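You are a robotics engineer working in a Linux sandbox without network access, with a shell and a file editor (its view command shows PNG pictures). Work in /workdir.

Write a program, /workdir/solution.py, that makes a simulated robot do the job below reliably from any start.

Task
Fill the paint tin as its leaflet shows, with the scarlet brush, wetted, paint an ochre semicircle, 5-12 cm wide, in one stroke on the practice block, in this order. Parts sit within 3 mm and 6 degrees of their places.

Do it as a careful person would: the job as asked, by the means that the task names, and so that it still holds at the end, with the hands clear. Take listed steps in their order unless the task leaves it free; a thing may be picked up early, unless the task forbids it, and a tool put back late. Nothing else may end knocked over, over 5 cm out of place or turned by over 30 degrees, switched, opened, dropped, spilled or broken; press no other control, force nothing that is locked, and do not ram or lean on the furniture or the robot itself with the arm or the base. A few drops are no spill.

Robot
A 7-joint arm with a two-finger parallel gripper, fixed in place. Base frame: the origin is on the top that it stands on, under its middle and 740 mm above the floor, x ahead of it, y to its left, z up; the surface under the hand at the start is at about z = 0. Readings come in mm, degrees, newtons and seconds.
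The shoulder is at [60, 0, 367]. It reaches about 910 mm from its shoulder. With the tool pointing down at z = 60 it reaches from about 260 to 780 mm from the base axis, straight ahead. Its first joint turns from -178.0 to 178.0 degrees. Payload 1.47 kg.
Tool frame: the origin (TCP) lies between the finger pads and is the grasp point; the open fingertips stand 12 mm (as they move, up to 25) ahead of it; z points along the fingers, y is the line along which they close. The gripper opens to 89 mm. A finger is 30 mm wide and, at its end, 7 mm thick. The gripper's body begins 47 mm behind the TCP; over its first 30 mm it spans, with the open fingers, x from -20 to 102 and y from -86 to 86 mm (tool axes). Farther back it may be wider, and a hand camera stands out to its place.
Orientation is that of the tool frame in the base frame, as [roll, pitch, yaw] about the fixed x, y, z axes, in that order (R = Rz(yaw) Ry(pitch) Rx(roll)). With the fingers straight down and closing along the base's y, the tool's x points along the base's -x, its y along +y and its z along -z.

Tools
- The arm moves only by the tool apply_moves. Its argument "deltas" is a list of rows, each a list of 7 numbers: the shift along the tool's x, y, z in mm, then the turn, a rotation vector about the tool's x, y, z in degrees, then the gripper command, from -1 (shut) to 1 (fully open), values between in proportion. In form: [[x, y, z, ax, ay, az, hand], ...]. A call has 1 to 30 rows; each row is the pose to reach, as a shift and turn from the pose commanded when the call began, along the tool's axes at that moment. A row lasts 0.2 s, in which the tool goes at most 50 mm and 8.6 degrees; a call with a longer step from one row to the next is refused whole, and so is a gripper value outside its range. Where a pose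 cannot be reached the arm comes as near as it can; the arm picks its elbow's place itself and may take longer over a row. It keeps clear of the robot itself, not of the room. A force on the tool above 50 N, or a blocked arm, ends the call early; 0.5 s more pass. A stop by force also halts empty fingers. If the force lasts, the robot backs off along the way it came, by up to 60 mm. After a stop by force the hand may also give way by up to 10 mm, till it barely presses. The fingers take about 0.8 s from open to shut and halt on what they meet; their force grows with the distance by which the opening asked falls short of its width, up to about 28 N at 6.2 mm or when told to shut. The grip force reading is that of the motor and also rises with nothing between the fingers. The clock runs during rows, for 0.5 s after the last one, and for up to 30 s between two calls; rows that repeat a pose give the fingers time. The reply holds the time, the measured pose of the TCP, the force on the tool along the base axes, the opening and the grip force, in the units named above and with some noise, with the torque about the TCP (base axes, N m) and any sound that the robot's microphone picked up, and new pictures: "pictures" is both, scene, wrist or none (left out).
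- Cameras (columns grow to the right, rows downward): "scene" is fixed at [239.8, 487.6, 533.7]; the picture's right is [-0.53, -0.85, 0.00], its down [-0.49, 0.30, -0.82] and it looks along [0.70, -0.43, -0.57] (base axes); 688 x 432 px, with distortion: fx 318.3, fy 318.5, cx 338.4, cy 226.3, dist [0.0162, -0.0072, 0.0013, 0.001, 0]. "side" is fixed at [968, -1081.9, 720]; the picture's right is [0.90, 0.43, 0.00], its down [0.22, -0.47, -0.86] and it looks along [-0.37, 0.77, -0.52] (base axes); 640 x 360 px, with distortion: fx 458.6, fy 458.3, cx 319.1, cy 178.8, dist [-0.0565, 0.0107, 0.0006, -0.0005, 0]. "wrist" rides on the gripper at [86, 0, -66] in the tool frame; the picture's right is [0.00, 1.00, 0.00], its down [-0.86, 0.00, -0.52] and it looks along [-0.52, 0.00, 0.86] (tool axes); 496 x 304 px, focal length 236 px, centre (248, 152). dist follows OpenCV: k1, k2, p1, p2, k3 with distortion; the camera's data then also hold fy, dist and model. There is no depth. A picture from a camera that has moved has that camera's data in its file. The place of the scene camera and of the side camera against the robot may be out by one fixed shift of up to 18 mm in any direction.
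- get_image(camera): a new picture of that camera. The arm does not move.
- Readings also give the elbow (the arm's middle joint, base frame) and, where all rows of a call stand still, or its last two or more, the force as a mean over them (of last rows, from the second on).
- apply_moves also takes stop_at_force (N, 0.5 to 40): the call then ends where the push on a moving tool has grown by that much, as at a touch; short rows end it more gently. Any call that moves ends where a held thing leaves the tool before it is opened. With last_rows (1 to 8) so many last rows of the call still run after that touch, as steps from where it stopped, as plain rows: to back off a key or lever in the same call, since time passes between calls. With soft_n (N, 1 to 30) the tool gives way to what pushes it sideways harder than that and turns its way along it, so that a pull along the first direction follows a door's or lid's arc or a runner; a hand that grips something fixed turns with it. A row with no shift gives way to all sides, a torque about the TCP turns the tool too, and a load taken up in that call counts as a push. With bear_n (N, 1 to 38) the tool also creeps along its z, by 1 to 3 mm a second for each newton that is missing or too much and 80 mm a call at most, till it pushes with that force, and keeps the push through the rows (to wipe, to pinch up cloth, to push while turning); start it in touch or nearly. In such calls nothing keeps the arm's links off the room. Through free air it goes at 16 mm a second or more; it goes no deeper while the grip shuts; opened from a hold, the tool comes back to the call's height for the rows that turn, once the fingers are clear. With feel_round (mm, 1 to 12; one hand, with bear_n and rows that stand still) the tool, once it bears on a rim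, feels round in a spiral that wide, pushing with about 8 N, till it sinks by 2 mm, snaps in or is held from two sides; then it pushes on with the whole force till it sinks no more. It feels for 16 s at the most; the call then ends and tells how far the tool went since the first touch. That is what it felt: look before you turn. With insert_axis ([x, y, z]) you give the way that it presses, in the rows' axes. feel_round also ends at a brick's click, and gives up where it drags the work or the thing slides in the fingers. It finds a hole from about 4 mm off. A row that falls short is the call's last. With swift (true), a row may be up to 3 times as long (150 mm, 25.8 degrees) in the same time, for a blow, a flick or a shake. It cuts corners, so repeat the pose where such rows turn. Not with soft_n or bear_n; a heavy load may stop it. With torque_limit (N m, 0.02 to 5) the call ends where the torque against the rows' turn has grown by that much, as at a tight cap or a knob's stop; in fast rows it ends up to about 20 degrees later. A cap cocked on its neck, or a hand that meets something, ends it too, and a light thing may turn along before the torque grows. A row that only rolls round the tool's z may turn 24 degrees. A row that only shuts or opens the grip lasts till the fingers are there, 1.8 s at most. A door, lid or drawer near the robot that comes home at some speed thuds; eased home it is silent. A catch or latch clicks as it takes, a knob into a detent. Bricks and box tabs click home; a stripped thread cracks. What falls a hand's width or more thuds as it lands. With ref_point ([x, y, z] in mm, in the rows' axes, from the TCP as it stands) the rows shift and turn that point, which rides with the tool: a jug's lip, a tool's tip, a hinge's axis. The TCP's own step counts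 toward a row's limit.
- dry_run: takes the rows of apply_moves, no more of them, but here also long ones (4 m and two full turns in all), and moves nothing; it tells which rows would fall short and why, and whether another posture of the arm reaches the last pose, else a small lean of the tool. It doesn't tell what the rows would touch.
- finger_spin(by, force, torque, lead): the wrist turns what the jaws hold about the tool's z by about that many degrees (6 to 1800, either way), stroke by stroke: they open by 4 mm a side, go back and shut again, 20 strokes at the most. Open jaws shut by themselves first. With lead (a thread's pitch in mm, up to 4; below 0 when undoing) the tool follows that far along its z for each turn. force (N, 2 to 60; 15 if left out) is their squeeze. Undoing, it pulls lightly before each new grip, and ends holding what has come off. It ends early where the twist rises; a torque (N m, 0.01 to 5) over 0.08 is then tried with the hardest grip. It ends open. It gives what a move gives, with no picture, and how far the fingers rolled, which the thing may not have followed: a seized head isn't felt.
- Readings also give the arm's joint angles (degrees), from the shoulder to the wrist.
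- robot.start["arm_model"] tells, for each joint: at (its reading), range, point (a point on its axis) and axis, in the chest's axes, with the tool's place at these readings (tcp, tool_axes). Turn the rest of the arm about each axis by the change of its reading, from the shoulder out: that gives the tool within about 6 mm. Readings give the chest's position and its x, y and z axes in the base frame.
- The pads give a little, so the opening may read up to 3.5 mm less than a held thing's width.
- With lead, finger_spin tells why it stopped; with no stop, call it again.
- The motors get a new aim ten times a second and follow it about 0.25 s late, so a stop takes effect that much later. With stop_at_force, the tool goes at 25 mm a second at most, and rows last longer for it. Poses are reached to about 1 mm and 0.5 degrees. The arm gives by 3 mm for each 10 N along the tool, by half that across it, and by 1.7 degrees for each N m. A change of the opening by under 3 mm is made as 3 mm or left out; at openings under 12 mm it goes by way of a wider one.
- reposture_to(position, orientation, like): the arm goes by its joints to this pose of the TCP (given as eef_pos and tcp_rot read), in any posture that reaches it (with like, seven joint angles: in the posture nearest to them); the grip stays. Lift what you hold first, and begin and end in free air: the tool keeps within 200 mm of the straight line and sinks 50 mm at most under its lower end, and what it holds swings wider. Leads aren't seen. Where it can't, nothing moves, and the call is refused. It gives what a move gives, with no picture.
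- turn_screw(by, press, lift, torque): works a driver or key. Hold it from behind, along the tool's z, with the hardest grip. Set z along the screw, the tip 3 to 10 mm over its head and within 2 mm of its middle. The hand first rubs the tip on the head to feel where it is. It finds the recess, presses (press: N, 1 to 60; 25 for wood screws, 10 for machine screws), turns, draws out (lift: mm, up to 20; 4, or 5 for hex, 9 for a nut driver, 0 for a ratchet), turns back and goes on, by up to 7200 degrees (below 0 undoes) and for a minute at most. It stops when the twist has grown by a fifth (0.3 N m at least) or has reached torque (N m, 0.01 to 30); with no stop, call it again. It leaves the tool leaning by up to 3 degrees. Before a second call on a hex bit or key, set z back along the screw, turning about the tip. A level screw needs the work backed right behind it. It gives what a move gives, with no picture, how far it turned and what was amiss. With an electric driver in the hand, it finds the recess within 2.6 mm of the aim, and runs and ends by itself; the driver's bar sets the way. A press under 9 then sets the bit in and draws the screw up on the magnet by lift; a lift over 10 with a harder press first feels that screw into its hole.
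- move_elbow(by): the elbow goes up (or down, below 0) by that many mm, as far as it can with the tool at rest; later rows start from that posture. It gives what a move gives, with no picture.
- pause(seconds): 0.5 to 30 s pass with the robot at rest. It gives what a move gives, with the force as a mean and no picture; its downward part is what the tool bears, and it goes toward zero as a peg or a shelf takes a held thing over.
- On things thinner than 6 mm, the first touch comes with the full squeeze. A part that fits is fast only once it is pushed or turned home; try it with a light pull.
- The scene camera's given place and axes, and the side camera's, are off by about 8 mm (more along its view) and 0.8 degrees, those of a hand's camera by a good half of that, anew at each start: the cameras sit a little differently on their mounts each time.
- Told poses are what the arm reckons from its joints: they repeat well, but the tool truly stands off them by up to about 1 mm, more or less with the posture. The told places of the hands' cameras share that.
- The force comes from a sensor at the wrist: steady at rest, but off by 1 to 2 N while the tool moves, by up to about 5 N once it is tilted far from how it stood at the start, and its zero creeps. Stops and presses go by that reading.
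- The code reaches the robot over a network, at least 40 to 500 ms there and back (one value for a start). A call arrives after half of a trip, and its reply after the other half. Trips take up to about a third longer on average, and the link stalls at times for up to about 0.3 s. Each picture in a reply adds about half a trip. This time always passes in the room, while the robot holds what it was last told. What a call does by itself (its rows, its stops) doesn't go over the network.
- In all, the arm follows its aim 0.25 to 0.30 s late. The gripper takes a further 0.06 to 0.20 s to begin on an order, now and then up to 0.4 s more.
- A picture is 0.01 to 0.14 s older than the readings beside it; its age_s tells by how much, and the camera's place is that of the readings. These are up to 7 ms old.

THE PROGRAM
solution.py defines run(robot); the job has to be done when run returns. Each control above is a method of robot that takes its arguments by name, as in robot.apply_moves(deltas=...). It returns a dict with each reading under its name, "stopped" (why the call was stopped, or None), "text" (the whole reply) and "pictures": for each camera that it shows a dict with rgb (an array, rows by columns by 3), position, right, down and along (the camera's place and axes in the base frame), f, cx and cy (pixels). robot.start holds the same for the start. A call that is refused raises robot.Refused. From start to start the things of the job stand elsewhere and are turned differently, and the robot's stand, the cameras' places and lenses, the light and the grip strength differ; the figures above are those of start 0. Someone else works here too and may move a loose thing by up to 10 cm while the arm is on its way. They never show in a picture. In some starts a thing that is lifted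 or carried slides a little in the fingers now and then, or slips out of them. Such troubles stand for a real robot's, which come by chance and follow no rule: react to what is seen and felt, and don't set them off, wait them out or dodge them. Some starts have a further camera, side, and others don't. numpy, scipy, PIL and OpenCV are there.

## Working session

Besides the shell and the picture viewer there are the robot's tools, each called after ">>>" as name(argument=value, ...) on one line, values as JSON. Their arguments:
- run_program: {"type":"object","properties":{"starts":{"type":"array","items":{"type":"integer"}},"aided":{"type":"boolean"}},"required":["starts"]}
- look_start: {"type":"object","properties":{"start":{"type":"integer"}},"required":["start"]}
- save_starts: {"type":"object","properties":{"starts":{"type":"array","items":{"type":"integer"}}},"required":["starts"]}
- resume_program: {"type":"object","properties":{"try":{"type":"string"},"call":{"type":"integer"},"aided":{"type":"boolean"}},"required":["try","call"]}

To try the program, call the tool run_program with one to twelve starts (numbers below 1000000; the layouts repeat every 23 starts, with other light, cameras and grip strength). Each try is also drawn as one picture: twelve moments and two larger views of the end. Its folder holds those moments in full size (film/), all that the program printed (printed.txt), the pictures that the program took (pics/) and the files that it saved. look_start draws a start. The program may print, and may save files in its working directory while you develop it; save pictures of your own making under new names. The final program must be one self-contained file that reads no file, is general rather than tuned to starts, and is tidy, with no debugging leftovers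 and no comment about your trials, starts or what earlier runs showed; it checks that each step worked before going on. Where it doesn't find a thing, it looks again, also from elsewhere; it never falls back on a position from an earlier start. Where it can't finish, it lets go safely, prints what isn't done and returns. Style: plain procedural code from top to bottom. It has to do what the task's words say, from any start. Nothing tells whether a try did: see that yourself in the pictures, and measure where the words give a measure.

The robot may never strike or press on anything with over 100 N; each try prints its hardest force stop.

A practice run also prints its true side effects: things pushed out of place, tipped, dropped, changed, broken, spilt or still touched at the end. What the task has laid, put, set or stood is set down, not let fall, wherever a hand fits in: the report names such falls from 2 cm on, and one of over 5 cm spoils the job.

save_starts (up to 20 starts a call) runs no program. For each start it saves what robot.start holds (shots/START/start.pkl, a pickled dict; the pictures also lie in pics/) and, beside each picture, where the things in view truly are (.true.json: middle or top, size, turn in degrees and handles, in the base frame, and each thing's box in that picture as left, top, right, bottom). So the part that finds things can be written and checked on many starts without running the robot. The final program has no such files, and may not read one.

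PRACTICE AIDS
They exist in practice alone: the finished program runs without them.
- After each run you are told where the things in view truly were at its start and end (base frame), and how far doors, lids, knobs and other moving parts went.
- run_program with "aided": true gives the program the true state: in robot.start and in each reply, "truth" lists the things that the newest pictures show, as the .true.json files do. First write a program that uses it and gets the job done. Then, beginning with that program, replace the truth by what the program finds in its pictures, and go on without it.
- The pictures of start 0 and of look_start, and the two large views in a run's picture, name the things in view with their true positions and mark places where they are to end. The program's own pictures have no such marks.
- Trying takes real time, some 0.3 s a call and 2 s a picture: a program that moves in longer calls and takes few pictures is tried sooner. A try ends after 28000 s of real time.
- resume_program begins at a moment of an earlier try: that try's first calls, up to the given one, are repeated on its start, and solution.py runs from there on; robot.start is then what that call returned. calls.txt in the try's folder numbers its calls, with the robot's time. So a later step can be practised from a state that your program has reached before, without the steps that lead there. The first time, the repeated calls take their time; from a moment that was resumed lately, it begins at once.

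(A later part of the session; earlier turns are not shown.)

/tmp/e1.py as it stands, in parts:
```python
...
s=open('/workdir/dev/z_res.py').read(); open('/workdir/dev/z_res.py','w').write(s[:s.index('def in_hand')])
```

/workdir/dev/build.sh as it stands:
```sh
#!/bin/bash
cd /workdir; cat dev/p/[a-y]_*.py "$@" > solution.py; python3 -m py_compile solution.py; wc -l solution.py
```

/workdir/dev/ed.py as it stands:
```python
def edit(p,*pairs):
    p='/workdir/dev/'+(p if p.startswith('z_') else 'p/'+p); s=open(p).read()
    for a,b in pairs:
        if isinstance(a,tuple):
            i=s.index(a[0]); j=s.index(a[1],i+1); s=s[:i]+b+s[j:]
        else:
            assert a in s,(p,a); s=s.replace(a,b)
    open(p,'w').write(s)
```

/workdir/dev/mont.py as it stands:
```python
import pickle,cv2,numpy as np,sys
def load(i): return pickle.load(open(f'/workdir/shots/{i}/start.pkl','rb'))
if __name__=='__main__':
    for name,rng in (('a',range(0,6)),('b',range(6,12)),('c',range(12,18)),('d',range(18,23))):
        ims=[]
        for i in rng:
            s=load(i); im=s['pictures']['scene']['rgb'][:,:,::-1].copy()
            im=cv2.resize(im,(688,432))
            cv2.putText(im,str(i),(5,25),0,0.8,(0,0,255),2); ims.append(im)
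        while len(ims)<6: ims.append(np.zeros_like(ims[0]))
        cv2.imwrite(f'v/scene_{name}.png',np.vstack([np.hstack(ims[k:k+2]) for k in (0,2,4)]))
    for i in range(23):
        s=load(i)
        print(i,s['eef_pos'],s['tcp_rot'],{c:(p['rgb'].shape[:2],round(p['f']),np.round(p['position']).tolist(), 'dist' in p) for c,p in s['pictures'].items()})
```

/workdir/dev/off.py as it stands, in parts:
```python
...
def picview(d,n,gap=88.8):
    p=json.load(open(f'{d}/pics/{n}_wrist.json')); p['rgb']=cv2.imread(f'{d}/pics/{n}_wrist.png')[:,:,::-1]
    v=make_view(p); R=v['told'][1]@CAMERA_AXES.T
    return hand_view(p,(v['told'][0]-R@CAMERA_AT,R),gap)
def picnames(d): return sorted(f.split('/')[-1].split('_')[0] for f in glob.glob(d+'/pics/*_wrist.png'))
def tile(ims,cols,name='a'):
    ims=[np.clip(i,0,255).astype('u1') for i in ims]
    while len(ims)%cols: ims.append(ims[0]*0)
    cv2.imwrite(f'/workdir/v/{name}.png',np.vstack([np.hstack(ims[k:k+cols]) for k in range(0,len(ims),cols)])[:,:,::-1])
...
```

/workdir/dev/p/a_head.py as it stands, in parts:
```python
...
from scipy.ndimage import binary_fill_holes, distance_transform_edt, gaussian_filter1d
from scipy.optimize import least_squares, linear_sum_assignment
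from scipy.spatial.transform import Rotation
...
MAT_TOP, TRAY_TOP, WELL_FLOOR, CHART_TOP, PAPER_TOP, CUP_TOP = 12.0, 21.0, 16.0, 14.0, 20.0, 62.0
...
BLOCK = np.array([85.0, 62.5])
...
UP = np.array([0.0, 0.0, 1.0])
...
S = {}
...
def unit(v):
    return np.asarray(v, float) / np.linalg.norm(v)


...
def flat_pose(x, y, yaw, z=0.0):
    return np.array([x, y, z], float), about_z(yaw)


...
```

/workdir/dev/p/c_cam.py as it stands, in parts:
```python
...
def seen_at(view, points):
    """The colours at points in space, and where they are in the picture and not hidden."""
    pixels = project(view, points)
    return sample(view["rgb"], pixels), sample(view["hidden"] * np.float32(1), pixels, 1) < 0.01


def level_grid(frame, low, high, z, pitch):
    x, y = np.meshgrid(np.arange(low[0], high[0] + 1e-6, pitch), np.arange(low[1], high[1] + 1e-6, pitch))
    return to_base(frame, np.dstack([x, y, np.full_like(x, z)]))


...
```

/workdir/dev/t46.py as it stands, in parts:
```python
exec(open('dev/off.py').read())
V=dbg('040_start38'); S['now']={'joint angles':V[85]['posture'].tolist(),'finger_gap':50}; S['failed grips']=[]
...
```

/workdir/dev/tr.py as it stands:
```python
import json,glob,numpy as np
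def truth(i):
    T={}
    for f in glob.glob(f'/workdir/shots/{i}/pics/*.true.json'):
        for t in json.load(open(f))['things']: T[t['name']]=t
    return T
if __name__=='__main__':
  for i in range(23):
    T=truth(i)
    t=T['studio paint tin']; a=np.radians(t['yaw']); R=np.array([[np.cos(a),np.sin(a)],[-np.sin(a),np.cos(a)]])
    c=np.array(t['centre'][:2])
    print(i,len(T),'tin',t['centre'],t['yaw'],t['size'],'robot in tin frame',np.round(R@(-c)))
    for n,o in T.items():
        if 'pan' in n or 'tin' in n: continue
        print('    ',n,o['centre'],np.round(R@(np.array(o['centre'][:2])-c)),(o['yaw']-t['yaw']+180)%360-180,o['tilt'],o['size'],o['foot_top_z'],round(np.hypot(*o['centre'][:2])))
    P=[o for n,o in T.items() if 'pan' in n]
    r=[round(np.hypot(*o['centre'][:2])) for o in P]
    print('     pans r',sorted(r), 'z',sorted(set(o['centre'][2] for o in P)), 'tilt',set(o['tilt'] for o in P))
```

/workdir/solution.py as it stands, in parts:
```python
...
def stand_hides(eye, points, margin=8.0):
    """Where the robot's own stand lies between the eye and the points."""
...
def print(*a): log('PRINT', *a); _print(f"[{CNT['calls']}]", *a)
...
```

```bash
cd /workdir && dev/build.sh && python3 - <<'E'
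import ast,re,collections
src=open('solution.py').read(); t=ast.parse(src)
names=collections.Counter(n.id for n in ast.walk(t) if isinstance(n,ast.Name) and isinstance(n.ctx,ast.Load))
defs=[n.name for n in t.body if isinstance(n,(ast.FunctionDef,ast.ClassDef))]
for n in t.body:
    if isinstance(n,ast.Assign):
        defs+=[x.id for x in ast.walk(n.targets[0]) if isinstance(x,ast.Name)]
    if isinstance(n,(ast.Import,ast.ImportFrom)): defs+=[a.asname or a.name for a in n.names]
print('unused',[d for d in defs if not names[d]])
print('dups',[d for d,c in collections.Counter(defs).items() if c>1])
for f in t.body:
    if isinstance(f,ast.FunctionDef):
        st={n.id for n in ast.walk(f) if isinstance(n,ast.Name) and isinstance(n.ctx,ast.Store)}|{a.arg for a in f.args.args}
        ld={n.id for n in ast.walk(f) if isinstance(n,ast.Name) and isinstance(n.ctx,ast.Load)}
        if st-ld-{'_'}: print(f.name,st-ld-{'_'})
keys=collections.Counter(re.findall(r'S\["([a-z ]+)"\]',src)); print([k for k,c in keys.items() if c<2])
print(max(map(len,src.splitlines())), sum(len(l)>120 for l in src.splitlines()))
print(re.findall(r'truth|open\(|pickle|debug|start \d|trial',src))
E
grep -n '.\{121,\}' solution.py | cut -c1-150
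```

```text
2143 solution.py
unused ['linear_sum_assignment']
dups []
dipping_path {'hold'}
rubbing_path {'yaw', 'hold'}
stroke_path {'hold'}
['edges', 'cup']
122 3
[]
372:    """Go by the joints to a posture, or if that is refused, in rows along the same way; tells whether it was stopped."""
792:    wanted = (np.linalg.norm(cells - S["shoulder"] * [1, 1, 0], axis=2) < 900) & ~stand_hides(cells + 900 * UP, cells, 15)
1052:        white = cv2.GaussianBlur(np.sqrt(np.maximum(1.3 * rgb.min(axis=2) - 0.3 * rgb.max(axis=2), 0) + 15), (0, 0), blur)
```

```bash
cd /workdir && python3 - <<'E'
exec(open('/workdir/dev/ed.py').read())
edit('a_head.py',('from scipy.optimize import least_squares, linear_sum_assignment','from scipy.optimize import least_squares'))
edit('b_arm.py',('"""Go by the joints to a posture, or if that is refused, in rows along the same way; tells whether it was stopped."""','"""Go by the joints to a posture, or in rows along the same way if that is refused; True if it was stopped."""'))
edit('d_survey.py',('''    wanted = (np.linalg.norm(cells - S["shoulder"] * [1, 1, 0], axis=2) < 900) & ~stand_hides(cells + 900 * UP, cells, 15)
''','''    wanted = np.linalg.norm(cells - S["shoulder"] * [1, 1, 0], axis=2) < 900
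    wanted &= ~stand_hides(cells + 900 * UP, cells, 15)
'''))
edit('e_pan.py',('''        white = cv2.GaussianBlur(np.sqrt(np.maximum(1.3 * rgb.min(axis=2) - 0.3 * rgb.max(axis=2), 0) + 15), (0, 0), blur)
''','''        white = np.sqrt(np.maximum(1.3 * rgb.min(axis=2) - 0.3 * rgb.max(axis=2), 0) + 15)
        white = cv2.GaussianBlur(white, (0, 0), blur)
'''))
E
dev/build.sh && cp solution.py dev/sol_v1.py && md5sum solution.py && tail -25 solution.py
```

```text
2145 solution.py
1560831e05ee8e81d7fa52134de2874c  solution.py
    for height in (150, 80, 40):
        p, R = tool_pose()
        q = follow_poses(joints(), [(p + UP * height * t, R) for t in (0.3, 0.6, 1)], opening(), ("clutter",))
        if q is not None:
            move_by(UP * height)
            return


def run(robot):
    begin(robot)
    steps = [("finding the things", get_bearings, 2)]
    steps += [(f"the {name} pan", fill_well, 16, i) for i, name in enumerate(NAMES)]
    steps += [("the tube", stow_tube, 8), ("the semicircle", paint, 6), ("putting the brush back", put_brush_away, 4)]
    for done, (_, *step) in enumerate(steps):
        if not keep_trying(*step):
            print("Not done: " + ", ".join(name for name, *_ in steps[done:]))
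            break
    else:
        print("The tin is filled and the semicircle is painted.")
    try:
        if S["held"] is not None:
            recover()
        stand_clear()
    except Trouble as trouble:
        print(f"The hand could not be moved clear: {trouble}")
```

>>> run_program(starts=[46,47,48,49,50,51,52,53,54,55])

```text
start 46: the program ran to its end; ended at 807 s after 455 calls; force stops 0; side effects: none; picture: runs/043_start46/film.png
truly, at the start (base frame, mm): studio paint tin middle [501.0, -149.0, 17.0], turned -45.0 degrees; lemon yellow whole pan middle [238.0, 6.0, 18.0], turned -120.0 degrees; yellow ochre whole pan middle [226.0, 84.0, 18.0], turned 141.0 degrees; orange whole pan middle [423.0, 45.0, 18.0], turned -73.0 degrees; cadmium red whole pan middle [348.0, 174.0, 18.0], turned 84.0 degrees; rose whole pan middle [233.0, -52.0, 6.0], turned 75.0 degrees; violet whole pan middle [253.0, -119.0, 6.0], turned -110.0 degrees; cobalt blue whole pan middle [371.0, 127.0, 18.0], turned -123.0 degrees; turquoise whole pan middle [346.0, -29.0, 18.0], turned -84.0 degrees; sap green whole pan middle [408.0, -73.0, 18.0], turned -130.0 degrees; burnt umber whole pan middle [418.0, -207.0, 6.0], turned 23.0 degrees; lamp black whole pan middle [482.0, -267.0, 6.0], turned -143.0 degrees; chinese white whole pan middle [644.0, 14.0, 18.0], turned 107.0 degrees; travel brush tube middle [468.0, 99.0, 24.0], turned -45.0 degrees; scarlet brush middle [759.0, -281.0, 27.0], turned 135.0 degrees; practice block middle [638.0, -302.0, 16.0], turned -45.0 degrees
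truly, at the end (base frame, mm): studio paint tin middle [500.0, -149.0, 17.0], turned -45.0 degrees; lemon yellow whole pan middle [484.0, -82.0, 22.0], turned 135.0 degrees; yellow ochre whole pan middle [502.0, -98.0, 22.0], turned -45.0 degrees; orange whole pan middle [517.0, -115.0, 22.0], turned -45.0 degrees; cadmium red whole pan middle [534.0, -132.0, 22.0], turned -45.0 degrees; rose whole pan middle [551.0, -150.0, 22.0], turned -46.0 degrees; violet whole pan middle [567.0, -166.0, 22.0], turned -45.0 degrees; cobalt blue whole pan middle [451.0, -114.0, 22.0], turned -45.0 degrees; turquoise whole pan middle [468.0, -131.0, 22.0], turned -45.0 degrees; sap green whole pan middle [484.0, -148.0, 22.0], turned -45.0 degrees; burnt umber whole pan middle [501.0, -165.0, 22.0], turned -46.0 degrees; lamp black whole pan middle [518.0, -181.0, 22.0], turned -46.0 degrees; chinese white whole pan middle [535.0, -199.0, 22.0], turned -45.0 degrees; travel brush tube middle [467.0, -181.0, 21.0], turned -45.0 degrees; scarlet brush middle [759.0, -283.0, 27.0], turned -139.0 degrees; practice block middle [638.0, -302.0, 16.0], turned -45.0 degrees
Trying again: the pan did not show as it was
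The tin is filled and the semicircle is painted.

start 47: the program ran to its end; ended at 1000 s after 521 calls; force stops 0; side effects: none; picture: runs/043_start47/film.png
truly, at the start (base frame, mm): studio paint tin middle [490.0, 230.0, 17.0], turned 0.0 degrees; lemon yellow whole pan middle [285.0, 69.0, 6.0], turned 3.0 degrees; yellow ochre whole pan middle [175.0, 28.0, 6.0], turned -94.0 degrees; orange whole pan middle [516.0, 447.0, 18.0], turned -37.0 degrees; cadmium red whole pan middle [254.0, 426.0, 18.0], turned -70.0 degrees; rose whole pan middle [158.0, 193.0, 18.0], turned 166.0 degrees; violet whole pan middle [276.0, 250.0, 18.0], turned -150.0 degrees; cobalt blue whole pan middle [190.0, 420.0, 18.0], turned -53.0 degrees; turquoise whole pan middle [224.0, 256.0, 18.0], turned 140.0 degrees; sap green whole pan middle [363.0, 257.0, 18.0], turned 170.0 degrees; burnt umber whole pan middle [191.0, 138.0, 14.0], turned 6.0 degrees; lamp black whole pan middle [509.0, 129.0, 12.0], turned -28.0 degrees; chinese white whole pan middle [373.0, 408.0, 18.0], turned 90.0 degrees; travel brush tube middle [290.0, 380.0, 24.0], turned 0.0 degrees; scarlet brush middle [765.0, 320.0, 27.0], turned 180.0 degrees; practice block middle [695.0, 220.0, 16.0], turned 0.0 degrees
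truly, at the end (base frame, mm): studio paint tin middle [489.0, 230.0, 17.0], turned 0.0 degrees; lemon yellow whole pan middle [430.0, 267.0, 22.0], turned 180.0 degrees; yellow ochre whole pan middle [453.0, 267.0, 22.0], turned -180.0 degrees; orange whole pan middle [477.0, 267.0, 22.0], turned -180.0 degrees; cadmium red whole pan middle [501.0, 267.0, 22.0], turned -180.0 degrees; rose whole pan middle [525.0, 267.0, 22.0], turned 180.0 degrees; violet whole pan middle [549.0, 267.0, 22.0], turned -180.0 degrees; cobalt blue whole pan middle [429.0, 221.0, 22.0], turned 0.0 degrees; turquoise whole pan middle [454.0, 221.0, 22.0], turned -180.0 degrees; sap green whole pan middle [478.0, 221.0, 22.0], turned 180.0 degrees; burnt umber whole pan middle [501.0, 221.0, 22.0], turned 180.0 degrees; lamp black whole pan middle [525.0, 221.0, 22.0], turned -180.0 degrees; chinese white whole pan middle [548.0, 221.0, 22.0], turned 0.0 degrees; travel brush tube middle [489.0, 184.0, 21.0], turned 0.0 degrees; scarlet brush middle [768.0, 321.0, 27.0], turned 180.0 degrees; practice block middle [695.0, 220.0, 16.0], turned 0.0 degrees
Trying again: the fingers did not shut on the thing
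Trying again: the fingers met something on the way down
Trying again: the fingers met something on the way down
Trying again: the fingers met something on the way down
Trying again: the pan did not show as it was
The tin is filled and the semicircle is painted.

start 48: the program ran to its end; ended at 1002 s after 521 calls; force stops 0; side effects: none; picture: runs/043_start48/film.png
truly, at the start (base frame, mm): studio paint tin middle [490.0, 230.0, 17.0], turned 0.0 degrees; lemon yellow whole pan middle [389.0, 127.0, 6.0], turned 126.0 degrees; yellow ochre whole pan middle [165.0, 206.0, 18.0], turned 116.0 degrees; orange whole pan middle [450.0, 475.0, 13.0], turned -22.0 degrees; cadmium red whole pan middle [193.0, 417.0, 18.0], turned 153.0 degrees; rose whole pan middle [169.0, 153.0, 18.0], turned -171.0 degrees; violet whole pan middle [568.0, 135.0, 13.0], turned 155.0 degrees; cobalt blue whole pan middle [245.0, 424.0, 18.0], turned -46.0 degrees; turquoise whole pan middle [119.0, 257.0, 18.0], turned -43.0 degrees; sap green whole pan middle [236.0, 217.0, 18.0], turned 142.0 degrees; burnt umber whole pan middle [297.0, 122.0, 10.0], turned 122.0 degrees; lamp black whole pan middle [234.0, 135.0, 13.0], turned 141.0 degrees; chinese white whole pan middle [367.0, 345.0, 18.0], turned -120.0 degrees; travel brush tube middle [290.0, 381.0, 24.0], turned 0.0 degrees; scarlet brush middle [765.0, 320.0, 27.0], turned 180.0 degrees; practice block middle [695.0, 220.0, 16.0], turned 0.0 degrees
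truly, at the end (base frame, mm): studio paint tin middle [491.0, 230.0, 17.0], turned 0.0 degrees; lemon yellow whole pan middle [431.0, 265.0, 22.0], turned 180.0 degrees; yellow ochre whole pan middle [455.0, 266.0, 22.0], turned 0.0 degrees; orange whole pan middle [478.0, 266.0, 22.0], turned -180.0 degrees; cadmium red whole pan middle [503.0, 266.0, 22.0], turned 0.0 degrees; rose whole pan middle [527.0, 266.0, 22.0], turned -180.0 degrees; violet whole pan middle [550.0, 266.0, 22.0], turned -180.0 degrees; cobalt blue whole pan middle [431.0, 220.0, 22.0], turned 180.0 degrees; turquoise whole pan middle [455.0, 219.0, 22.0], turned 0.0 degrees; sap green whole pan middle [479.0, 220.0, 22.0], turned 180.0 degrees; burnt umber whole pan middle [503.0, 220.0, 22.0], turned 0.0 degrees; lamp black whole pan middle [527.0, 220.0, 22.0], turned 0.0 degrees; chinese white whole pan middle [550.0, 220.0, 22.0], turned -180.0 degrees; travel brush tube middle [490.0, 185.0, 20.0], turned 0.0 degrees; scarlet brush middle [766.0, 320.0, 27.0], turned 179.0 degrees; practice block middle [695.0, 220.0, 16.0], turned 0.0 degrees
The tin is filled and the semicircle is painted.

start 49: the program ran to its end; ended at 1115 s after 595 calls; force stops 0; side effects: none; picture: runs/043_start49/film.png
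truly, at the start (base frame, mm): studio paint tin middle [230.0, 360.0, 17.0], turned -90.0 degrees; lemon yellow whole pan middle [247.0, 553.0, 18.0], turned 79.0 degrees; yellow ochre whole pan middle [129.0, 636.0, 11.0], turned 50.0 degrees; orange whole pan middle [454.0, 579.0, 18.0], turned 125.0 degrees; cadmium red whole pan middle [281.0, 724.0, 18.0], turned -98.0 degrees; rose whole pan middle [63.0, 560.0, 6.0], turned 177.0 degrees; violet whole pan middle [200.0, 514.0, 18.0], turned 165.0 degrees; cobalt blue whole pan middle [331.0, 706.0, 18.0], turned 2.0 degrees; turquoise whole pan middle [222.0, 743.0, 18.0], turned -116.0 degrees; sap green whole pan middle [150.0, 493.0, 18.0], turned -147.0 degrees; burnt umber whole pan middle [200.0, 678.0, 18.0], turned 47.0 degrees; lamp black whole pan middle [127.0, 692.0, 6.0], turned 170.0 degrees; chinese white whole pan middle [469.0, 381.0, 16.0], turned -119.0 degrees; travel brush tube middle [381.0, 560.0, 24.0], turned -90.0 degrees; scarlet brush middle [320.0, 85.0, 27.0], turned 90.0 degrees; practice block middle [220.0, 155.0, 16.0], turned -90.0 degrees
truly, at the end (base frame, mm): studio paint tin middle [230.0, 360.0, 17.0], turned -90.0 degrees; lemon yellow whole pan middle [266.0, 420.0, 22.0], turned 90.0 degrees; yellow ochre whole pan middle [266.0, 396.0, 22.0], turned -90.0 degrees; orange whole pan middle [266.0, 372.0, 22.0], turned 89.0 degrees; cadmium red whole pan middle [266.0, 348.0, 22.0], turned 90.0 degrees; rose whole pan middle [266.0, 325.0, 22.0], turned 90.0 degrees; violet whole pan middle [266.0, 300.0, 22.0], turned 90.0 degrees; cobalt blue whole pan middle [220.0, 420.0, 22.0], turned -90.0 degrees; turquoise whole pan middle [220.0, 395.0, 22.0], turned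 -90.0 degrees; sap green whole pan middle [220.0, 372.0, 22.0], turned -90.0 degrees; burnt umber whole pan middle [220.0, 349.0, 22.0], turned 90.0 degrees; lamp black whole pan middle [220.0, 325.0, 22.0], turned -90.0 degrees; chinese white whole pan middle [220.0, 300.0, 22.0], turned 90.0 degrees; travel brush tube middle [184.0, 360.0, 20.0], turned -90.0 degrees; scarlet brush middle [320.0, 82.0, 27.0], turned 90.0 degrees; practice block middle [220.0, 155.0, 16.0], turned -90.0 degrees
Trying again: something stopped the arm on its way
Trying again: the pan did not show as it was
Trying again: something stopped the arm on its way
The tin is filled and the semicircle is painted.

start 50: the program ran to its end; ended at 929 s after 485 calls; force stops 0; side effects: none; picture: runs/043_start50/film.png
truly, at the start (base frame, mm): studio paint tin middle [227.0, 415.0, 17.0], turned -91.0 degrees; lemon yellow whole pan middle [150.0, 785.0, 18.0], turned 30.0 degrees; yellow ochre whole pan middle [212.0, 551.0, 18.0], turned 108.0 degrees; orange whole pan middle [431.0, 302.0, 18.0], turned -9.0 degrees; cadmium red whole pan middle [276.0, 562.0, 18.0], turned 91.0 degrees; rose whole pan middle [147.0, 558.0, 18.0], turned 40.0 degrees; violet whole pan middle [253.0, 784.0, 18.0], turned -153.0 degrees; cobalt blue whole pan middle [416.0, 664.0, 18.0], turned 107.0 degrees; turquoise whole pan middle [130.0, 707.0, 10.0], turned 166.0 degrees; sap green whole pan middle [244.0, 687.0, 18.0], turned 178.0 degrees; burnt umber whole pan middle [224.0, 600.0, 18.0], turned -64.0 degrees; lamp black whole pan middle [131.0, 502.0, 12.0], turned -51.0 degrees; chinese white whole pan middle [447.0, 559.0, 18.0], turned -12.0 degrees; travel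 brush tube middle [380.0, 613.0, 24.0], turned -91.0 degrees; scarlet brush middle [313.0, 139.0, 27.0], turned 89.0 degrees; practice block middle [214.0, 210.0, 16.0], turned -91.0 degrees
truly, at the end (base frame, mm): studio paint tin middle [227.0, 415.0, 17.0], turned -91.0 degrees; lemon yellow whole pan middle [264.0, 473.0, 22.0], turned 89.0 degrees; yellow ochre whole pan middle [263.0, 450.0, 22.0], turned 89.0 degrees; orange whole pan middle [263.0, 426.0, 22.0], turned 89.0 degrees; cadmium red whole pan middle [263.0, 402.0, 22.0], turned -91.0 degrees; rose whole pan middle [262.0, 378.0, 22.0], turned -91.0 degrees; violet whole pan middle [262.0, 355.0, 22.0], turned -91.0 degrees; cobalt blue whole pan middle [217.0, 474.0, 22.0], turned 89.0 degrees; turquoise whole pan middle [217.0, 451.0, 22.0], turned 90.0 degrees; sap green whole pan middle [217.0, 426.0, 22.0], turned -91.0 degrees; burnt umber whole pan middle [217.0, 403.0, 22.0], turned 89.0 degrees; lamp black whole pan middle [216.0, 379.0, 22.0], turned -91.0 degrees; chinese white whole pan middle [216.0, 355.0, 22.0], turned 89.0 degrees; travel brush tube middle [180.0, 416.0, 21.0], turned -91.0 degrees; scarlet brush middle [312.0, 138.0, 27.0], turned 88.0 degrees; practice block middle [214.0, 210.0, 16.0], turned -91.0 degrees
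The tin is filled and the semicircle is painted.

start 51: the program ran to its end; ended at 1005 s after 528 calls; force stops 0; side effects: none; picture: runs/043_start51/film.png
truly, at the start (base frame, mm): studio paint tin middle [230.0, 360.0, 17.0], turned -90.0 degrees; lemon yellow whole pan middle [251.0, 739.0, 18.0], turned 38.0 degrees; yellow ochre whole pan middle [154.0, 731.0, 18.0], turned 0.0 degrees; orange whole pan middle [469.0, 553.0, 16.0], turned -110.0 degrees; cadmium red whole pan middle [377.0, 730.0, 18.0], turned -1.0 degrees; rose whole pan middle [242.0, 632.0, 18.0], turned -14.0 degrees; violet whole pan middle [259.0, 516.0, 18.0], turned -14.0 degrees; cobalt blue whole pan middle [330.0, 724.0, 18.0], turned 67.0 degrees; turquoise whole pan middle [131.0, 684.0, 6.0], turned 175.0 degrees; sap green whole pan middle [129.0, 611.0, 12.0], turned 66.0 degrees; burnt umber whole pan middle [104.0, 542.0, 6.0], turned -125.0 degrees; lamp black whole pan middle [135.0, 415.0, 13.0], turned -83.0 degrees; chinese white whole pan middle [405.0, 475.0, 18.0], turned -86.0 degrees; travel brush tube middle [380.0, 560.0, 24.0], turned -90.0 degrees; scarlet brush middle [320.0, 85.0, 27.0], turned 90.0 degrees; practice block middle [220.0, 155.0, 16.0], turned -90.0 degrees
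truly, at the end (base frame, mm): studio paint tin middle [230.0, 360.0, 17.0], turned -90.0 degrees; lemon yellow whole pan middle [267.0, 419.0, 22.0], turned -90.0 degrees; yellow ochre whole pan middle [266.0, 396.0, 22.0], turned -91.0 degrees; orange whole pan middle [266.0, 372.0, 22.0], turned -91.0 degrees; cadmium red whole pan middle [266.0, 348.0, 22.0], turned -90.0 degrees; rose whole pan middle [266.0, 325.0, 22.0], turned -90.0 degrees; violet whole pan middle [267.0, 301.0, 22.0], turned -91.0 degrees; cobalt blue whole pan middle [221.0, 419.0, 22.0], turned 90.0 degrees; turquoise whole pan middle [221.0, 396.0, 22.0], turned 90.0 degrees; sap green whole pan middle [221.0, 372.0, 22.0], turned 90.0 degrees; burnt umber whole pan middle [221.0, 348.0, 22.0], turned 90.0 degrees; lamp black whole pan middle [221.0, 324.0, 22.0], turned -90.0 degrees; chinese white whole pan middle [220.0, 301.0, 22.0], turned -90.0 degrees; travel brush tube middle [184.0, 360.0, 21.0], turned -90.0 degrees; scarlet brush middle [320.0, 84.0, 27.0], turned 91.0 degrees; practice block middle [220.0, 155.0, 16.0], turned -90.0 degrees
The tin is filled and the semicircle is painted.

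start 52: the program ran to its end; ended at 940 s after 492 calls; force stops 0; side effects: none; picture: runs/043_start52/film.png
truly, at the start (base frame, mm): studio paint tin middle [429.0, 81.0, 17.0], turned -134.0 degrees; lemon yellow whole pan middle [584.0, 229.0, 18.0], turned 117.0 degrees; yellow ochre whole pan middle [404.0, 208.0, 10.0], turned -54.0 degrees; orange whole pan middle [667.0, 13.0, 18.0], turned -162.0 degrees; cadmium red whole pan middle [766.0, 237.0, 18.0], turned 23.0 degrees; rose whole pan middle [565.0, 276.0, 18.0], turned 74.0 degrees; violet whole pan middle [391.0, 416.0, 6.0], turned -81.0 degrees; cobalt blue whole pan middle [762.0, 127.0, 18.0], turned 119.0 degrees; turquoise whole pan middle [460.0, 274.0, 6.0], turned -47.0 degrees; sap green whole pan middle [522.0, 191.0, 18.0], turned -131.0 degrees; burnt umber whole pan middle [642.0, 351.0, 18.0], turned 94.0 degrees; lamp black whole pan middle [585.0, 323.0, 18.0], turned 103.0 degrees; chinese white whole pan middle [645.0, 138.0, 18.0], turned 146.0 degrees; travel brush tube middle [677.0, 120.0, 24.0], turned -134.0 degrees; scarlet brush middle [303.0, -179.0, 27.0], turned 46.0 degrees; practice block middle [280.0, -59.0, 16.0], turned -134.0 degrees
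truly, at the end (base frame, mm): studio paint tin middle [428.0, 80.0, 17.0], turned -134.0 degrees; lemon yellow whole pan middle [495.0, 98.0, 22.0], turned 46.0 degrees; yellow ochre whole pan middle [478.0, 81.0, 22.0], turned -134.0 degrees; orange whole pan middle [462.0, 64.0, 22.0], turned -134.0 degrees; cadmium red whole pan middle [445.0, 47.0, 22.0], turned -134.0 degrees; rose whole pan middle [429.0, 30.0, 22.0], turned 46.0 degrees; violet whole pan middle [412.0, 12.0, 22.0], turned -134.0 degrees; cobalt blue whole pan middle [462.0, 130.0, 22.0], turned 46.0 degrees; turquoise whole pan middle [445.0, 113.0, 22.0], turned -134.0 degrees; sap green whole pan middle [429.0, 96.0, 22.0], turned -134.0 degrees; burnt umber whole pan middle [412.0, 79.0, 22.0], turned -134.0 degrees; lamp black whole pan middle [396.0, 61.0, 22.0], turned 46.0 degrees; chinese white whole pan middle [379.0, 44.0, 22.0], turned 46.0 degrees; travel brush tube middle [396.0, 114.0, 20.0], turned -134.0 degrees; scarlet brush middle [301.0, -179.0, 27.0], turned 46.0 degrees; practice block middle [280.0, -59.0, 16.0], turned -134.0 degrees
Trying again: the fingers did not shut on the thing
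Trying again: something stopped the arm on its way
The tin is filled and the semicircle is painted.

start 53: the program ran to its end; ended at 1034 s after 562 calls; force stops 0; side effects: none; picture: runs/043_start53/film.png
truly, at the start (base frame, mm): studio paint tin middle [490.0, 230.0, 17.0], turned 0.0 degrees; lemon yellow whole pan middle [270.0, 94.0, 6.0], turned 146.0 degrees; yellow ochre whole pan middle [231.0, 245.0, 18.0], turned -6.0 degrees; orange whole pan middle [550.0, 456.0, 18.0], turned 172.0 degrees; cadmium red whole pan middle [99.0, 302.0, 18.0], turned -133.0 degrees; rose whole pan middle [130.0, 235.0, 18.0], turned -179.0 degrees; violet whole pan middle [328.0, 232.0, 18.0], turned -49.0 degrees; cobalt blue whole pan middle [124.0, 383.0, 18.0], turned 116.0 degrees; turquoise whole pan middle [208.0, 159.0, 18.0], turned -116.0 degrees; sap green whole pan middle [394.0, 128.0, 6.0], turned -166.0 degrees; burnt umber whole pan middle [181.0, 6.0, 6.0], turned 122.0 degrees; lamp black whole pan middle [346.0, 129.0, 6.0], turned -112.0 degrees; chinese white whole pan middle [278.0, 474.0, 13.0], turned 1.0 degrees; travel brush tube middle [290.0, 381.0, 24.0], turned 0.0 degrees; scarlet brush middle [765.0, 320.0, 27.0], turned 180.0 degrees; practice block middle [695.0, 220.0, 16.0], turned 0.0 degrees
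truly, at the end (base frame, mm): studio paint tin middle [490.0, 230.0, 17.0], turned 0.0 degrees; lemon yellow whole pan middle [431.0, 266.0, 22.0], turned 180.0 degrees; yellow ochre whole pan middle [454.0, 266.0, 22.0], turned 0.0 degrees; orange whole pan middle [478.0, 266.0, 22.0], turned -180.0 degrees; cadmium red whole pan middle [502.0, 266.0, 22.0], turned 0.0 degrees; rose whole pan middle [526.0, 266.0, 22.0], turned 0.0 degrees; violet whole pan middle [550.0, 266.0, 22.0], turned -180.0 degrees; cobalt blue whole pan middle [431.0, 221.0, 22.0], turned -180.0 degrees; turquoise whole pan middle [455.0, 220.0, 22.0], turned 0.0 degrees; sap green whole pan middle [478.0, 220.0, 22.0], turned 0.0 degrees; burnt umber whole pan middle [502.0, 220.0, 22.0], turned -180.0 degrees; lamp black whole pan middle [526.0, 220.0, 22.0], turned -180.0 degrees; chinese white whole pan middle [550.0, 220.0, 22.0], turned 0.0 degrees; travel brush tube middle [490.0, 184.0, 20.0], turned 0.0 degrees; scarlet brush middle [765.0, 320.0, 27.0], turned 180.0 degrees; practice block middle [695.0, 220.0, 16.0], turned 0.0 degrees
Trying again: the thing slipped out of the fingers
Trying again: the thing slipped out of the fingers
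Trying again: something stopped the arm on its way
The tin is filled and the semicircle is painted.

start 54: the program ran to its end; ended at 912 s after 459 calls; force stops 0; side effects: none; picture: runs/043_start54/film.png
truly, at the start (base frame, mm): studio paint tin middle [423.0, 85.0, 17.0], turned -136.0 degrees; lemon yellow whole pan middle [437.0, 427.0, 6.0], turned 162.0 degrees; yellow ochre whole pan middle [674.0, 398.0, 18.0], turned 101.0 degrees; orange whole pan middle [648.0, 163.0, 18.0], turned 66.0 degrees; cadmium red whole pan middle [753.0, 227.0, 18.0], turned 7.0 degrees; rose whole pan middle [427.0, 368.0, 6.0], turned 51.0 degrees; violet whole pan middle [225.0, 142.0, 6.0], turned 143.0 degrees; cobalt blue whole pan middle [677.0, 250.0, 18.0], turned 151.0 degrees; turquoise whole pan middle [643.0, 350.0, 18.0], turned -146.0 degrees; sap green whole pan middle [414.0, 218.0, 6.0], turned 54.0 degrees; burnt umber whole pan middle [494.0, 468.0, 6.0], turned -148.0 degrees; lamp black whole pan middle [712.0, 347.0, 18.0], turned -98.0 degrees; chinese white whole pan middle [515.0, -120.0, 18.0], turned 88.0 degrees; travel brush tube middle [671.0, 116.0, 24.0], turned -136.0 degrees; scarlet brush middle [288.0, -171.0, 27.0], turned 44.0 degrees; practice block middle [269.0, -51.0, 16.0], turned -136.0 degrees
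truly, at the end (base frame, mm): studio paint tin middle [422.0, 84.0, 17.0], turned -136.0 degrees; lemon yellow whole pan middle [490.0, 100.0, 22.0], turned 43.0 degrees; yellow ochre whole pan middle [472.0, 83.0, 22.0], turned -136.0 degrees; orange whole pan middle [456.0, 67.0, 22.0], turned 44.0 degrees; cadmium red whole pan middle [438.0, 50.0, 22.0], turned -136.0 degrees; rose whole pan middle [421.0, 33.0, 22.0], turned -136.0 degrees; violet whole pan middle [405.0, 16.0, 22.0], turned 45.0 degrees; cobalt blue whole pan middle [457.0, 133.0, 22.0], turned -136.0 degrees; turquoise whole pan middle [441.0, 116.0, 22.0], turned -136.0 degrees; sap green whole pan middle [423.0, 99.0, 22.0], turned 44.0 degrees; burnt umber whole pan middle [407.0, 83.0, 22.0], turned 44.0 degrees; lamp black whole pan middle [389.0, 66.0, 22.0], turned 44.0 degrees; chinese white whole pan middle [372.0, 50.0, 22.0], turned 45.0 degrees; travel brush tube middle [391.0, 117.0, 20.0], turned -136.0 degrees; scarlet brush middle [287.0, -171.0, 27.0], turned 45.0 degrees; practice block middle [269.0, -51.0, 16.0], turned -136.0 degrees
The tin is filled and the semicircle is painted.

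start 55: the program ran to its end; ended at 927 s after 504 calls; force stops 0; side effects: none; picture: runs/043_start55/film.png
truly, at the start (base frame, mm): studio paint tin middle [230.0, 310.0, 17.0], turned -90.0 degrees; lemon yellow whole pan middle [154.0, 492.0, 18.0], turned -86.0 degrees; yellow ochre whole pan middle [205.0, 689.0, 18.0], turned -49.0 degrees; orange whole pan middle [452.0, 306.0, 18.0], turned -17.0 degrees; cadmium red whole pan middle [343.0, 601.0, 18.0], turned -24.0 degrees; rose whole pan middle [131.0, 641.0, 12.0], turned -126.0 degrees; violet whole pan middle [251.0, 442.0, 18.0], turned -94.0 degrees; cobalt blue whole pan middle [301.0, 680.0, 18.0], turned -172.0 degrees; turquoise whole pan middle [86.0, 504.0, 6.0], turned -45.0 degrees; sap green whole pan middle [219.0, 524.0, 18.0], turned -83.0 degrees; burnt umber whole pan middle [256.0, 672.0, 18.0], turned 4.0 degrees; lamp black whole pan middle [245.0, 608.0, 18.0], turned -112.0 degrees; chinese white whole pan middle [429.0, 519.0, 18.0], turned -16.0 degrees; travel brush tube middle [381.0, 510.0, 24.0], turned -90.0 degrees; scarlet brush middle [320.0, 35.0, 27.0], turned 90.0 degrees; practice block middle [220.0, 105.0, 16.0], turned -90.0 degrees
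truly, at the end (base frame, mm): studio paint tin middle [229.0, 310.0, 17.0], turned -90.0 degrees; lemon yellow whole pan middle [265.0, 369.0, 22.0], turned -90.0 degrees; yellow ochre whole pan middle [265.0, 345.0, 22.0], turned -90.0 degrees; orange whole pan middle [265.0, 321.0, 22.0], turned -90.0 degrees; cadmium red whole pan middle [265.0, 298.0, 22.0], turned 90.0 degrees; rose whole pan middle [265.0, 274.0, 22.0], turned 90.0 degrees; violet whole pan middle [265.0, 250.0, 22.0], turned 90.0 degrees; cobalt blue whole pan middle [219.0, 369.0, 22.0], turned 90.0 degrees; turquoise whole pan middle [219.0, 345.0, 22.0], turned -90.0 degrees; sap green whole pan middle [219.0, 321.0, 22.0], turned -90.0 degrees; burnt umber whole pan middle [219.0, 297.0, 22.0], turned 90.0 degrees; lamp black whole pan middle [219.0, 274.0, 22.0], turned 90.0 degrees; chinese white whole pan middle [219.0, 250.0, 22.0], turned 90.0 degrees; travel brush tube middle [184.0, 309.0, 20.0], turned -90.0 degrees; scarlet brush middle [320.0, 33.0, 27.0], turned 89.0 degrees; practice block middle [220.0, 105.0, 16.0], turned -90.0 degrees
Trying again: something stopped the arm on its way
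Trying again: the thing slipped out of the fingers
The tin is filled and the semicircle is painted.
```

```bash
cd /workdir && md5sum solution.py dev/sol_v1.py; ls runs/043_start46 runs/043_start46/film; ls runs/043_start46/pics | tail -8; tail -12 runs/043_start46/calls.txt
```

```text
1560831e05ee8e81d7fa52134de2874c  solution.py
1560831e05ee8e81d7fa52134de2874c  dev/sol_v1.py
runs/043_start46:
calls.txt
film
film.png
pics
printed.txt
solution.py

runs/043_start46/film:
00_0s.png
01_36s.png
02_59s.png
03_103s.png
04_149s.png
05_187s.png
06_268s.png
07_334s.png
08_463s.png
09_635s.png
10_707s.png
11_807s.png
477_wrist.json
477_wrist.png
486_wrist.json
486_wrist.png
504_wrist.json
504_wrist.png
506_wrist.json
506_wrist.png
444 785.3 s reposture_to
445 787.1 s apply_moves
446 792.2 s apply_moves
447 793.4 s apply_moves
448 794.6 s apply_moves
449 796.3 s apply_moves
450 798.6 s reposture_to
451 800.7 s reposture_to
452 801.5 s apply_moves
453 803.4 s reposture_to
454 804.1 s apply_moves
455 806.5 s apply_moves
```

View /workdir/runs/043_start46/film.png

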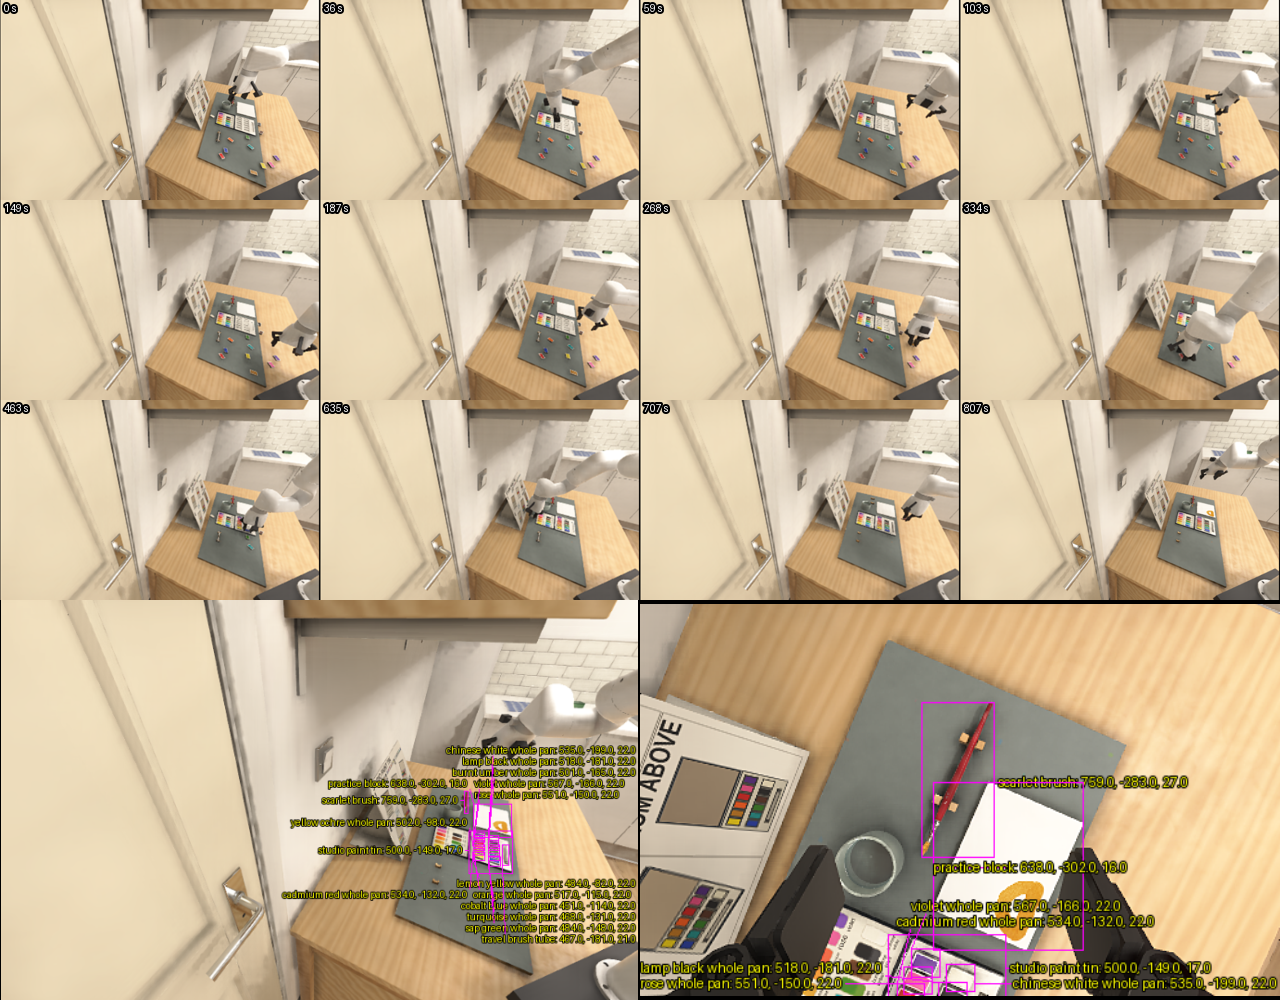

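```bash
cd /workdir && cat > dev/t47.py <<'E'
exec(open('dev/off.py').read())
S.update(mount=np.zeros(6),load=None)
run=sys.argv[1]
P={46:((500,-149,-45),(638,-302)),47:((489,230,0),(695,220)),48:((491,230,0),(695,220)),49:((230,360,-90),(220,155)),50:((227,415,-91),(214,210)),
   51:((230,360,-90),(220,155)),52:((428,80,-134),(280,-59)),53:((490,230,0),(695,220)),54:((422,84,-136),(269,-51)),55:((229,310,-90),(220,105))}
blocks,tins=[],[]
for n,(t,b) in P.items():
    d=f'runs/{run}_start{n}'; names=sorted(picnames(d),key=int)
    v=picview(d,names[-2]); blk=flat_pose(*b,t[2])
    im=seen_at(v,level_grid(blk,-BLOCK-8,BLOCK+8,PAPER_TOP,0.5))[0][::-1].copy()
    w=(im[...,0]-im[...,2])/(im.sum(axis=2)+30); inner=np.zeros(w.shape,bool); inner[10:-10,10:-10]=True
    m=((w>np.median(w)+0.07)&(im[...,0]>120)&inner).astype('u1'); k,lab,st,_=cv2.connectedComponentsWithStats(cv2.morphologyEx(m,cv2.MORPH_OPEN,np.ones((9,9),'u1')))
    print(n,'figures (w x h mm):',[(s[2]/2,s[3]/2) for s in st[1:] if s[4]>1500],'rgb',np.median(im[lab==1+st[1:,4].argmax()],axis=0).round())
    cv2.putText(im,str(n),(300,270),0,0.9,(0,0,255),2); blocks.append(im)
    tin=flat_pose(*t); g=level_grid(tin,(-92,-72),(92,72),25,0.6)
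    for nm in names[::-1][2:12]:
        v=picview(d,nm,10); c,vis=seen_at(v,g)
        if vis.mean()>0.8 and unit(v['pose'][0]-tin[0])[2]>0.9 and np.linalg.norm(v['pose'][0]-tin[0])<340: break
    c=c[::-1].copy(); cv2.putText(c,str(n),(5,20),0,0.7,(255,0,0),2); tins.append(c)
tile(blocks,4,'a'); tile(tins,5,'b')
E
python3 dev/t47.py 043
```

```text
46 figures (w x h mm): [(np.float64(74.5), np.float64(47.0))] rgb [224. 156.  47.]
47 figures (w x h mm): [(np.float64(77.0), np.float64(47.0))] rgb [213. 138.  32.]
48 figures (w x h mm): [(np.float64(78.0), np.float64(47.5))] rgb [158. 108.  40.]
49 figures (w x h mm): [(np.float64(75.0), np.float64(46.5))] rgb [189. 142.  58.]
50 figures (w x h mm): [(np.float64(76.5), np.float64(45.5))] rgb [198. 168.  92.]
51 figures (w x h mm): [(np.float64(75.5), np.float64(46.5))] rgb [191. 169. 102.]
52 figures (w x h mm): [(np.float64(74.0), np.float64(45.0))] rgb [190. 139.  46.]
53 figures (w x h mm): [(np.float64(79.0), np.float64(48.5))] rgb [179. 113.  22.]
54 figures (w x h mm): [(np.float64(76.5), np.float64(48.0))] rgb [231. 183.  93.]
55 figures (w x h mm): [(np.float64(76.5), np.float64(45.0))] rgb [245. 171.  53.]
```

View /workdir/v/a.png

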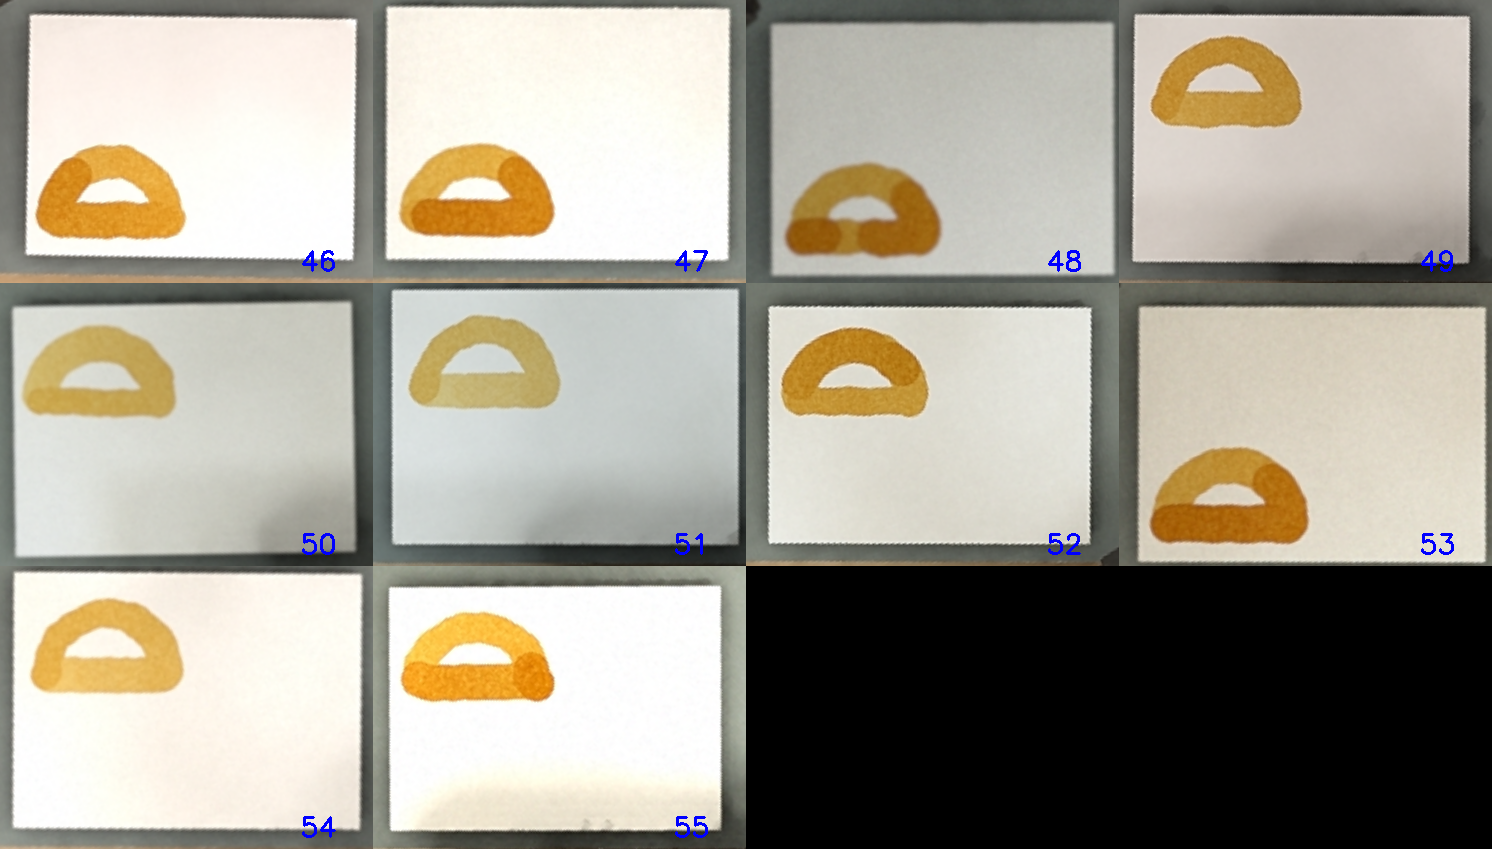

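View /workdir/v/b.png

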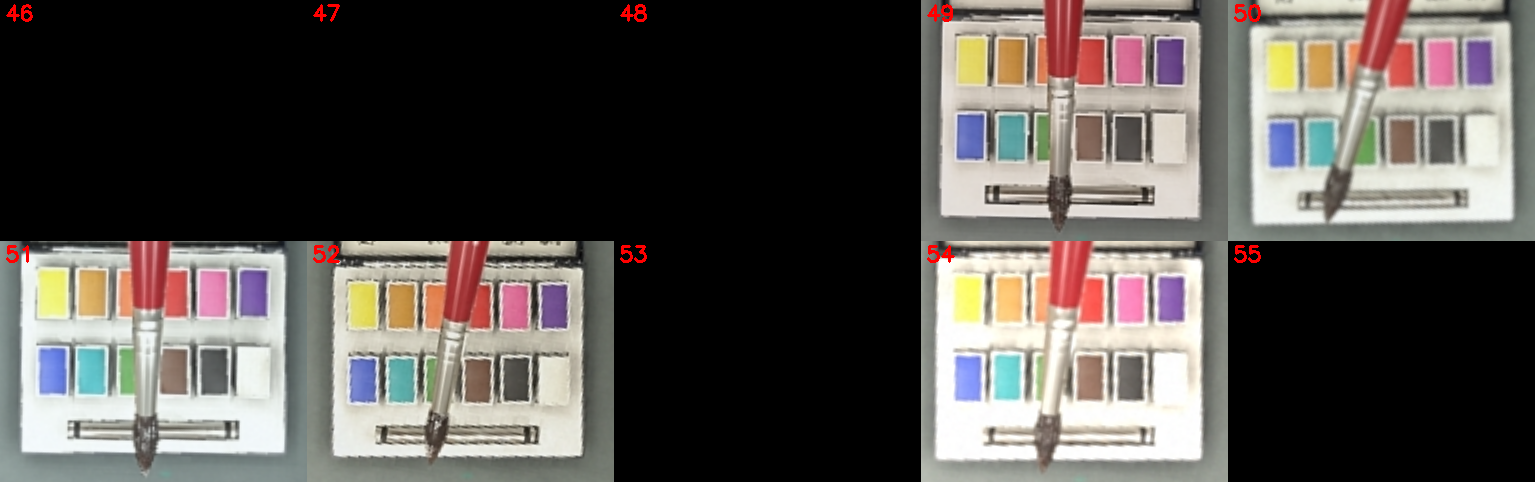

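```bash
cd /workdir && cat > dev/t48.py <<'E'
exec(open('dev/off.py').read())
S.update(mount=np.zeros(6),load=None)
P={46:((500,-149,-45),(638,-302)),47:((489,230,0),(695,220)),48:((491,230,0),(695,220)),53:((490,230,0),(695,220)),55:((229,310,-90),(220,105))}
ims=[]
for n in (48,55):
    t,b=P[n]; d=f'runs/043_start{n}'; names=sorted(picnames(d),key=int)
    for nm in names[-2:]:
        v=picview(d,nm); blk=flat_pose(*b,t[2]); y=-28 if n==48 else 28
        im=seen_at(v,level_grid(blk,(-92,y-36),(12,y+36),PAPER_TOP,0.16))[0][::-1].copy(); cv2.putText(im,f'{n} {nm}',(5,25),0,0.9,(0,0,255),2); ims.append(im)
tile(ims,2,'a'); tins=[]
for n,(t,b) in P.items():
    d=f'runs/043_start{n}'; names=sorted(picnames(d),key=int); tin=flat_pose(*t); g=level_grid(tin,(-92,-72),(92,72),25,0.6)
    cs=[seen_at(picview(d,nm,10),g)+(picview(d,nm,10),) for nm in names[-11:-2]]
    c=max(cs,key=lambda c:(c[0].sum(axis=2)>0).mean()*unit(c[2]['pose'][0]-tin[0])[2]-0.0005*np.linalg.norm(c[2]['pose'][0]-tin[0]))[0][::-1].copy()
    cv2.putText(c,str(n),(5,20),0,0.7,(255,0,0),2); tins.append(c)
tile(tins,5,'b')
E
python3 dev/t48.py
```

```text
(no output)
```

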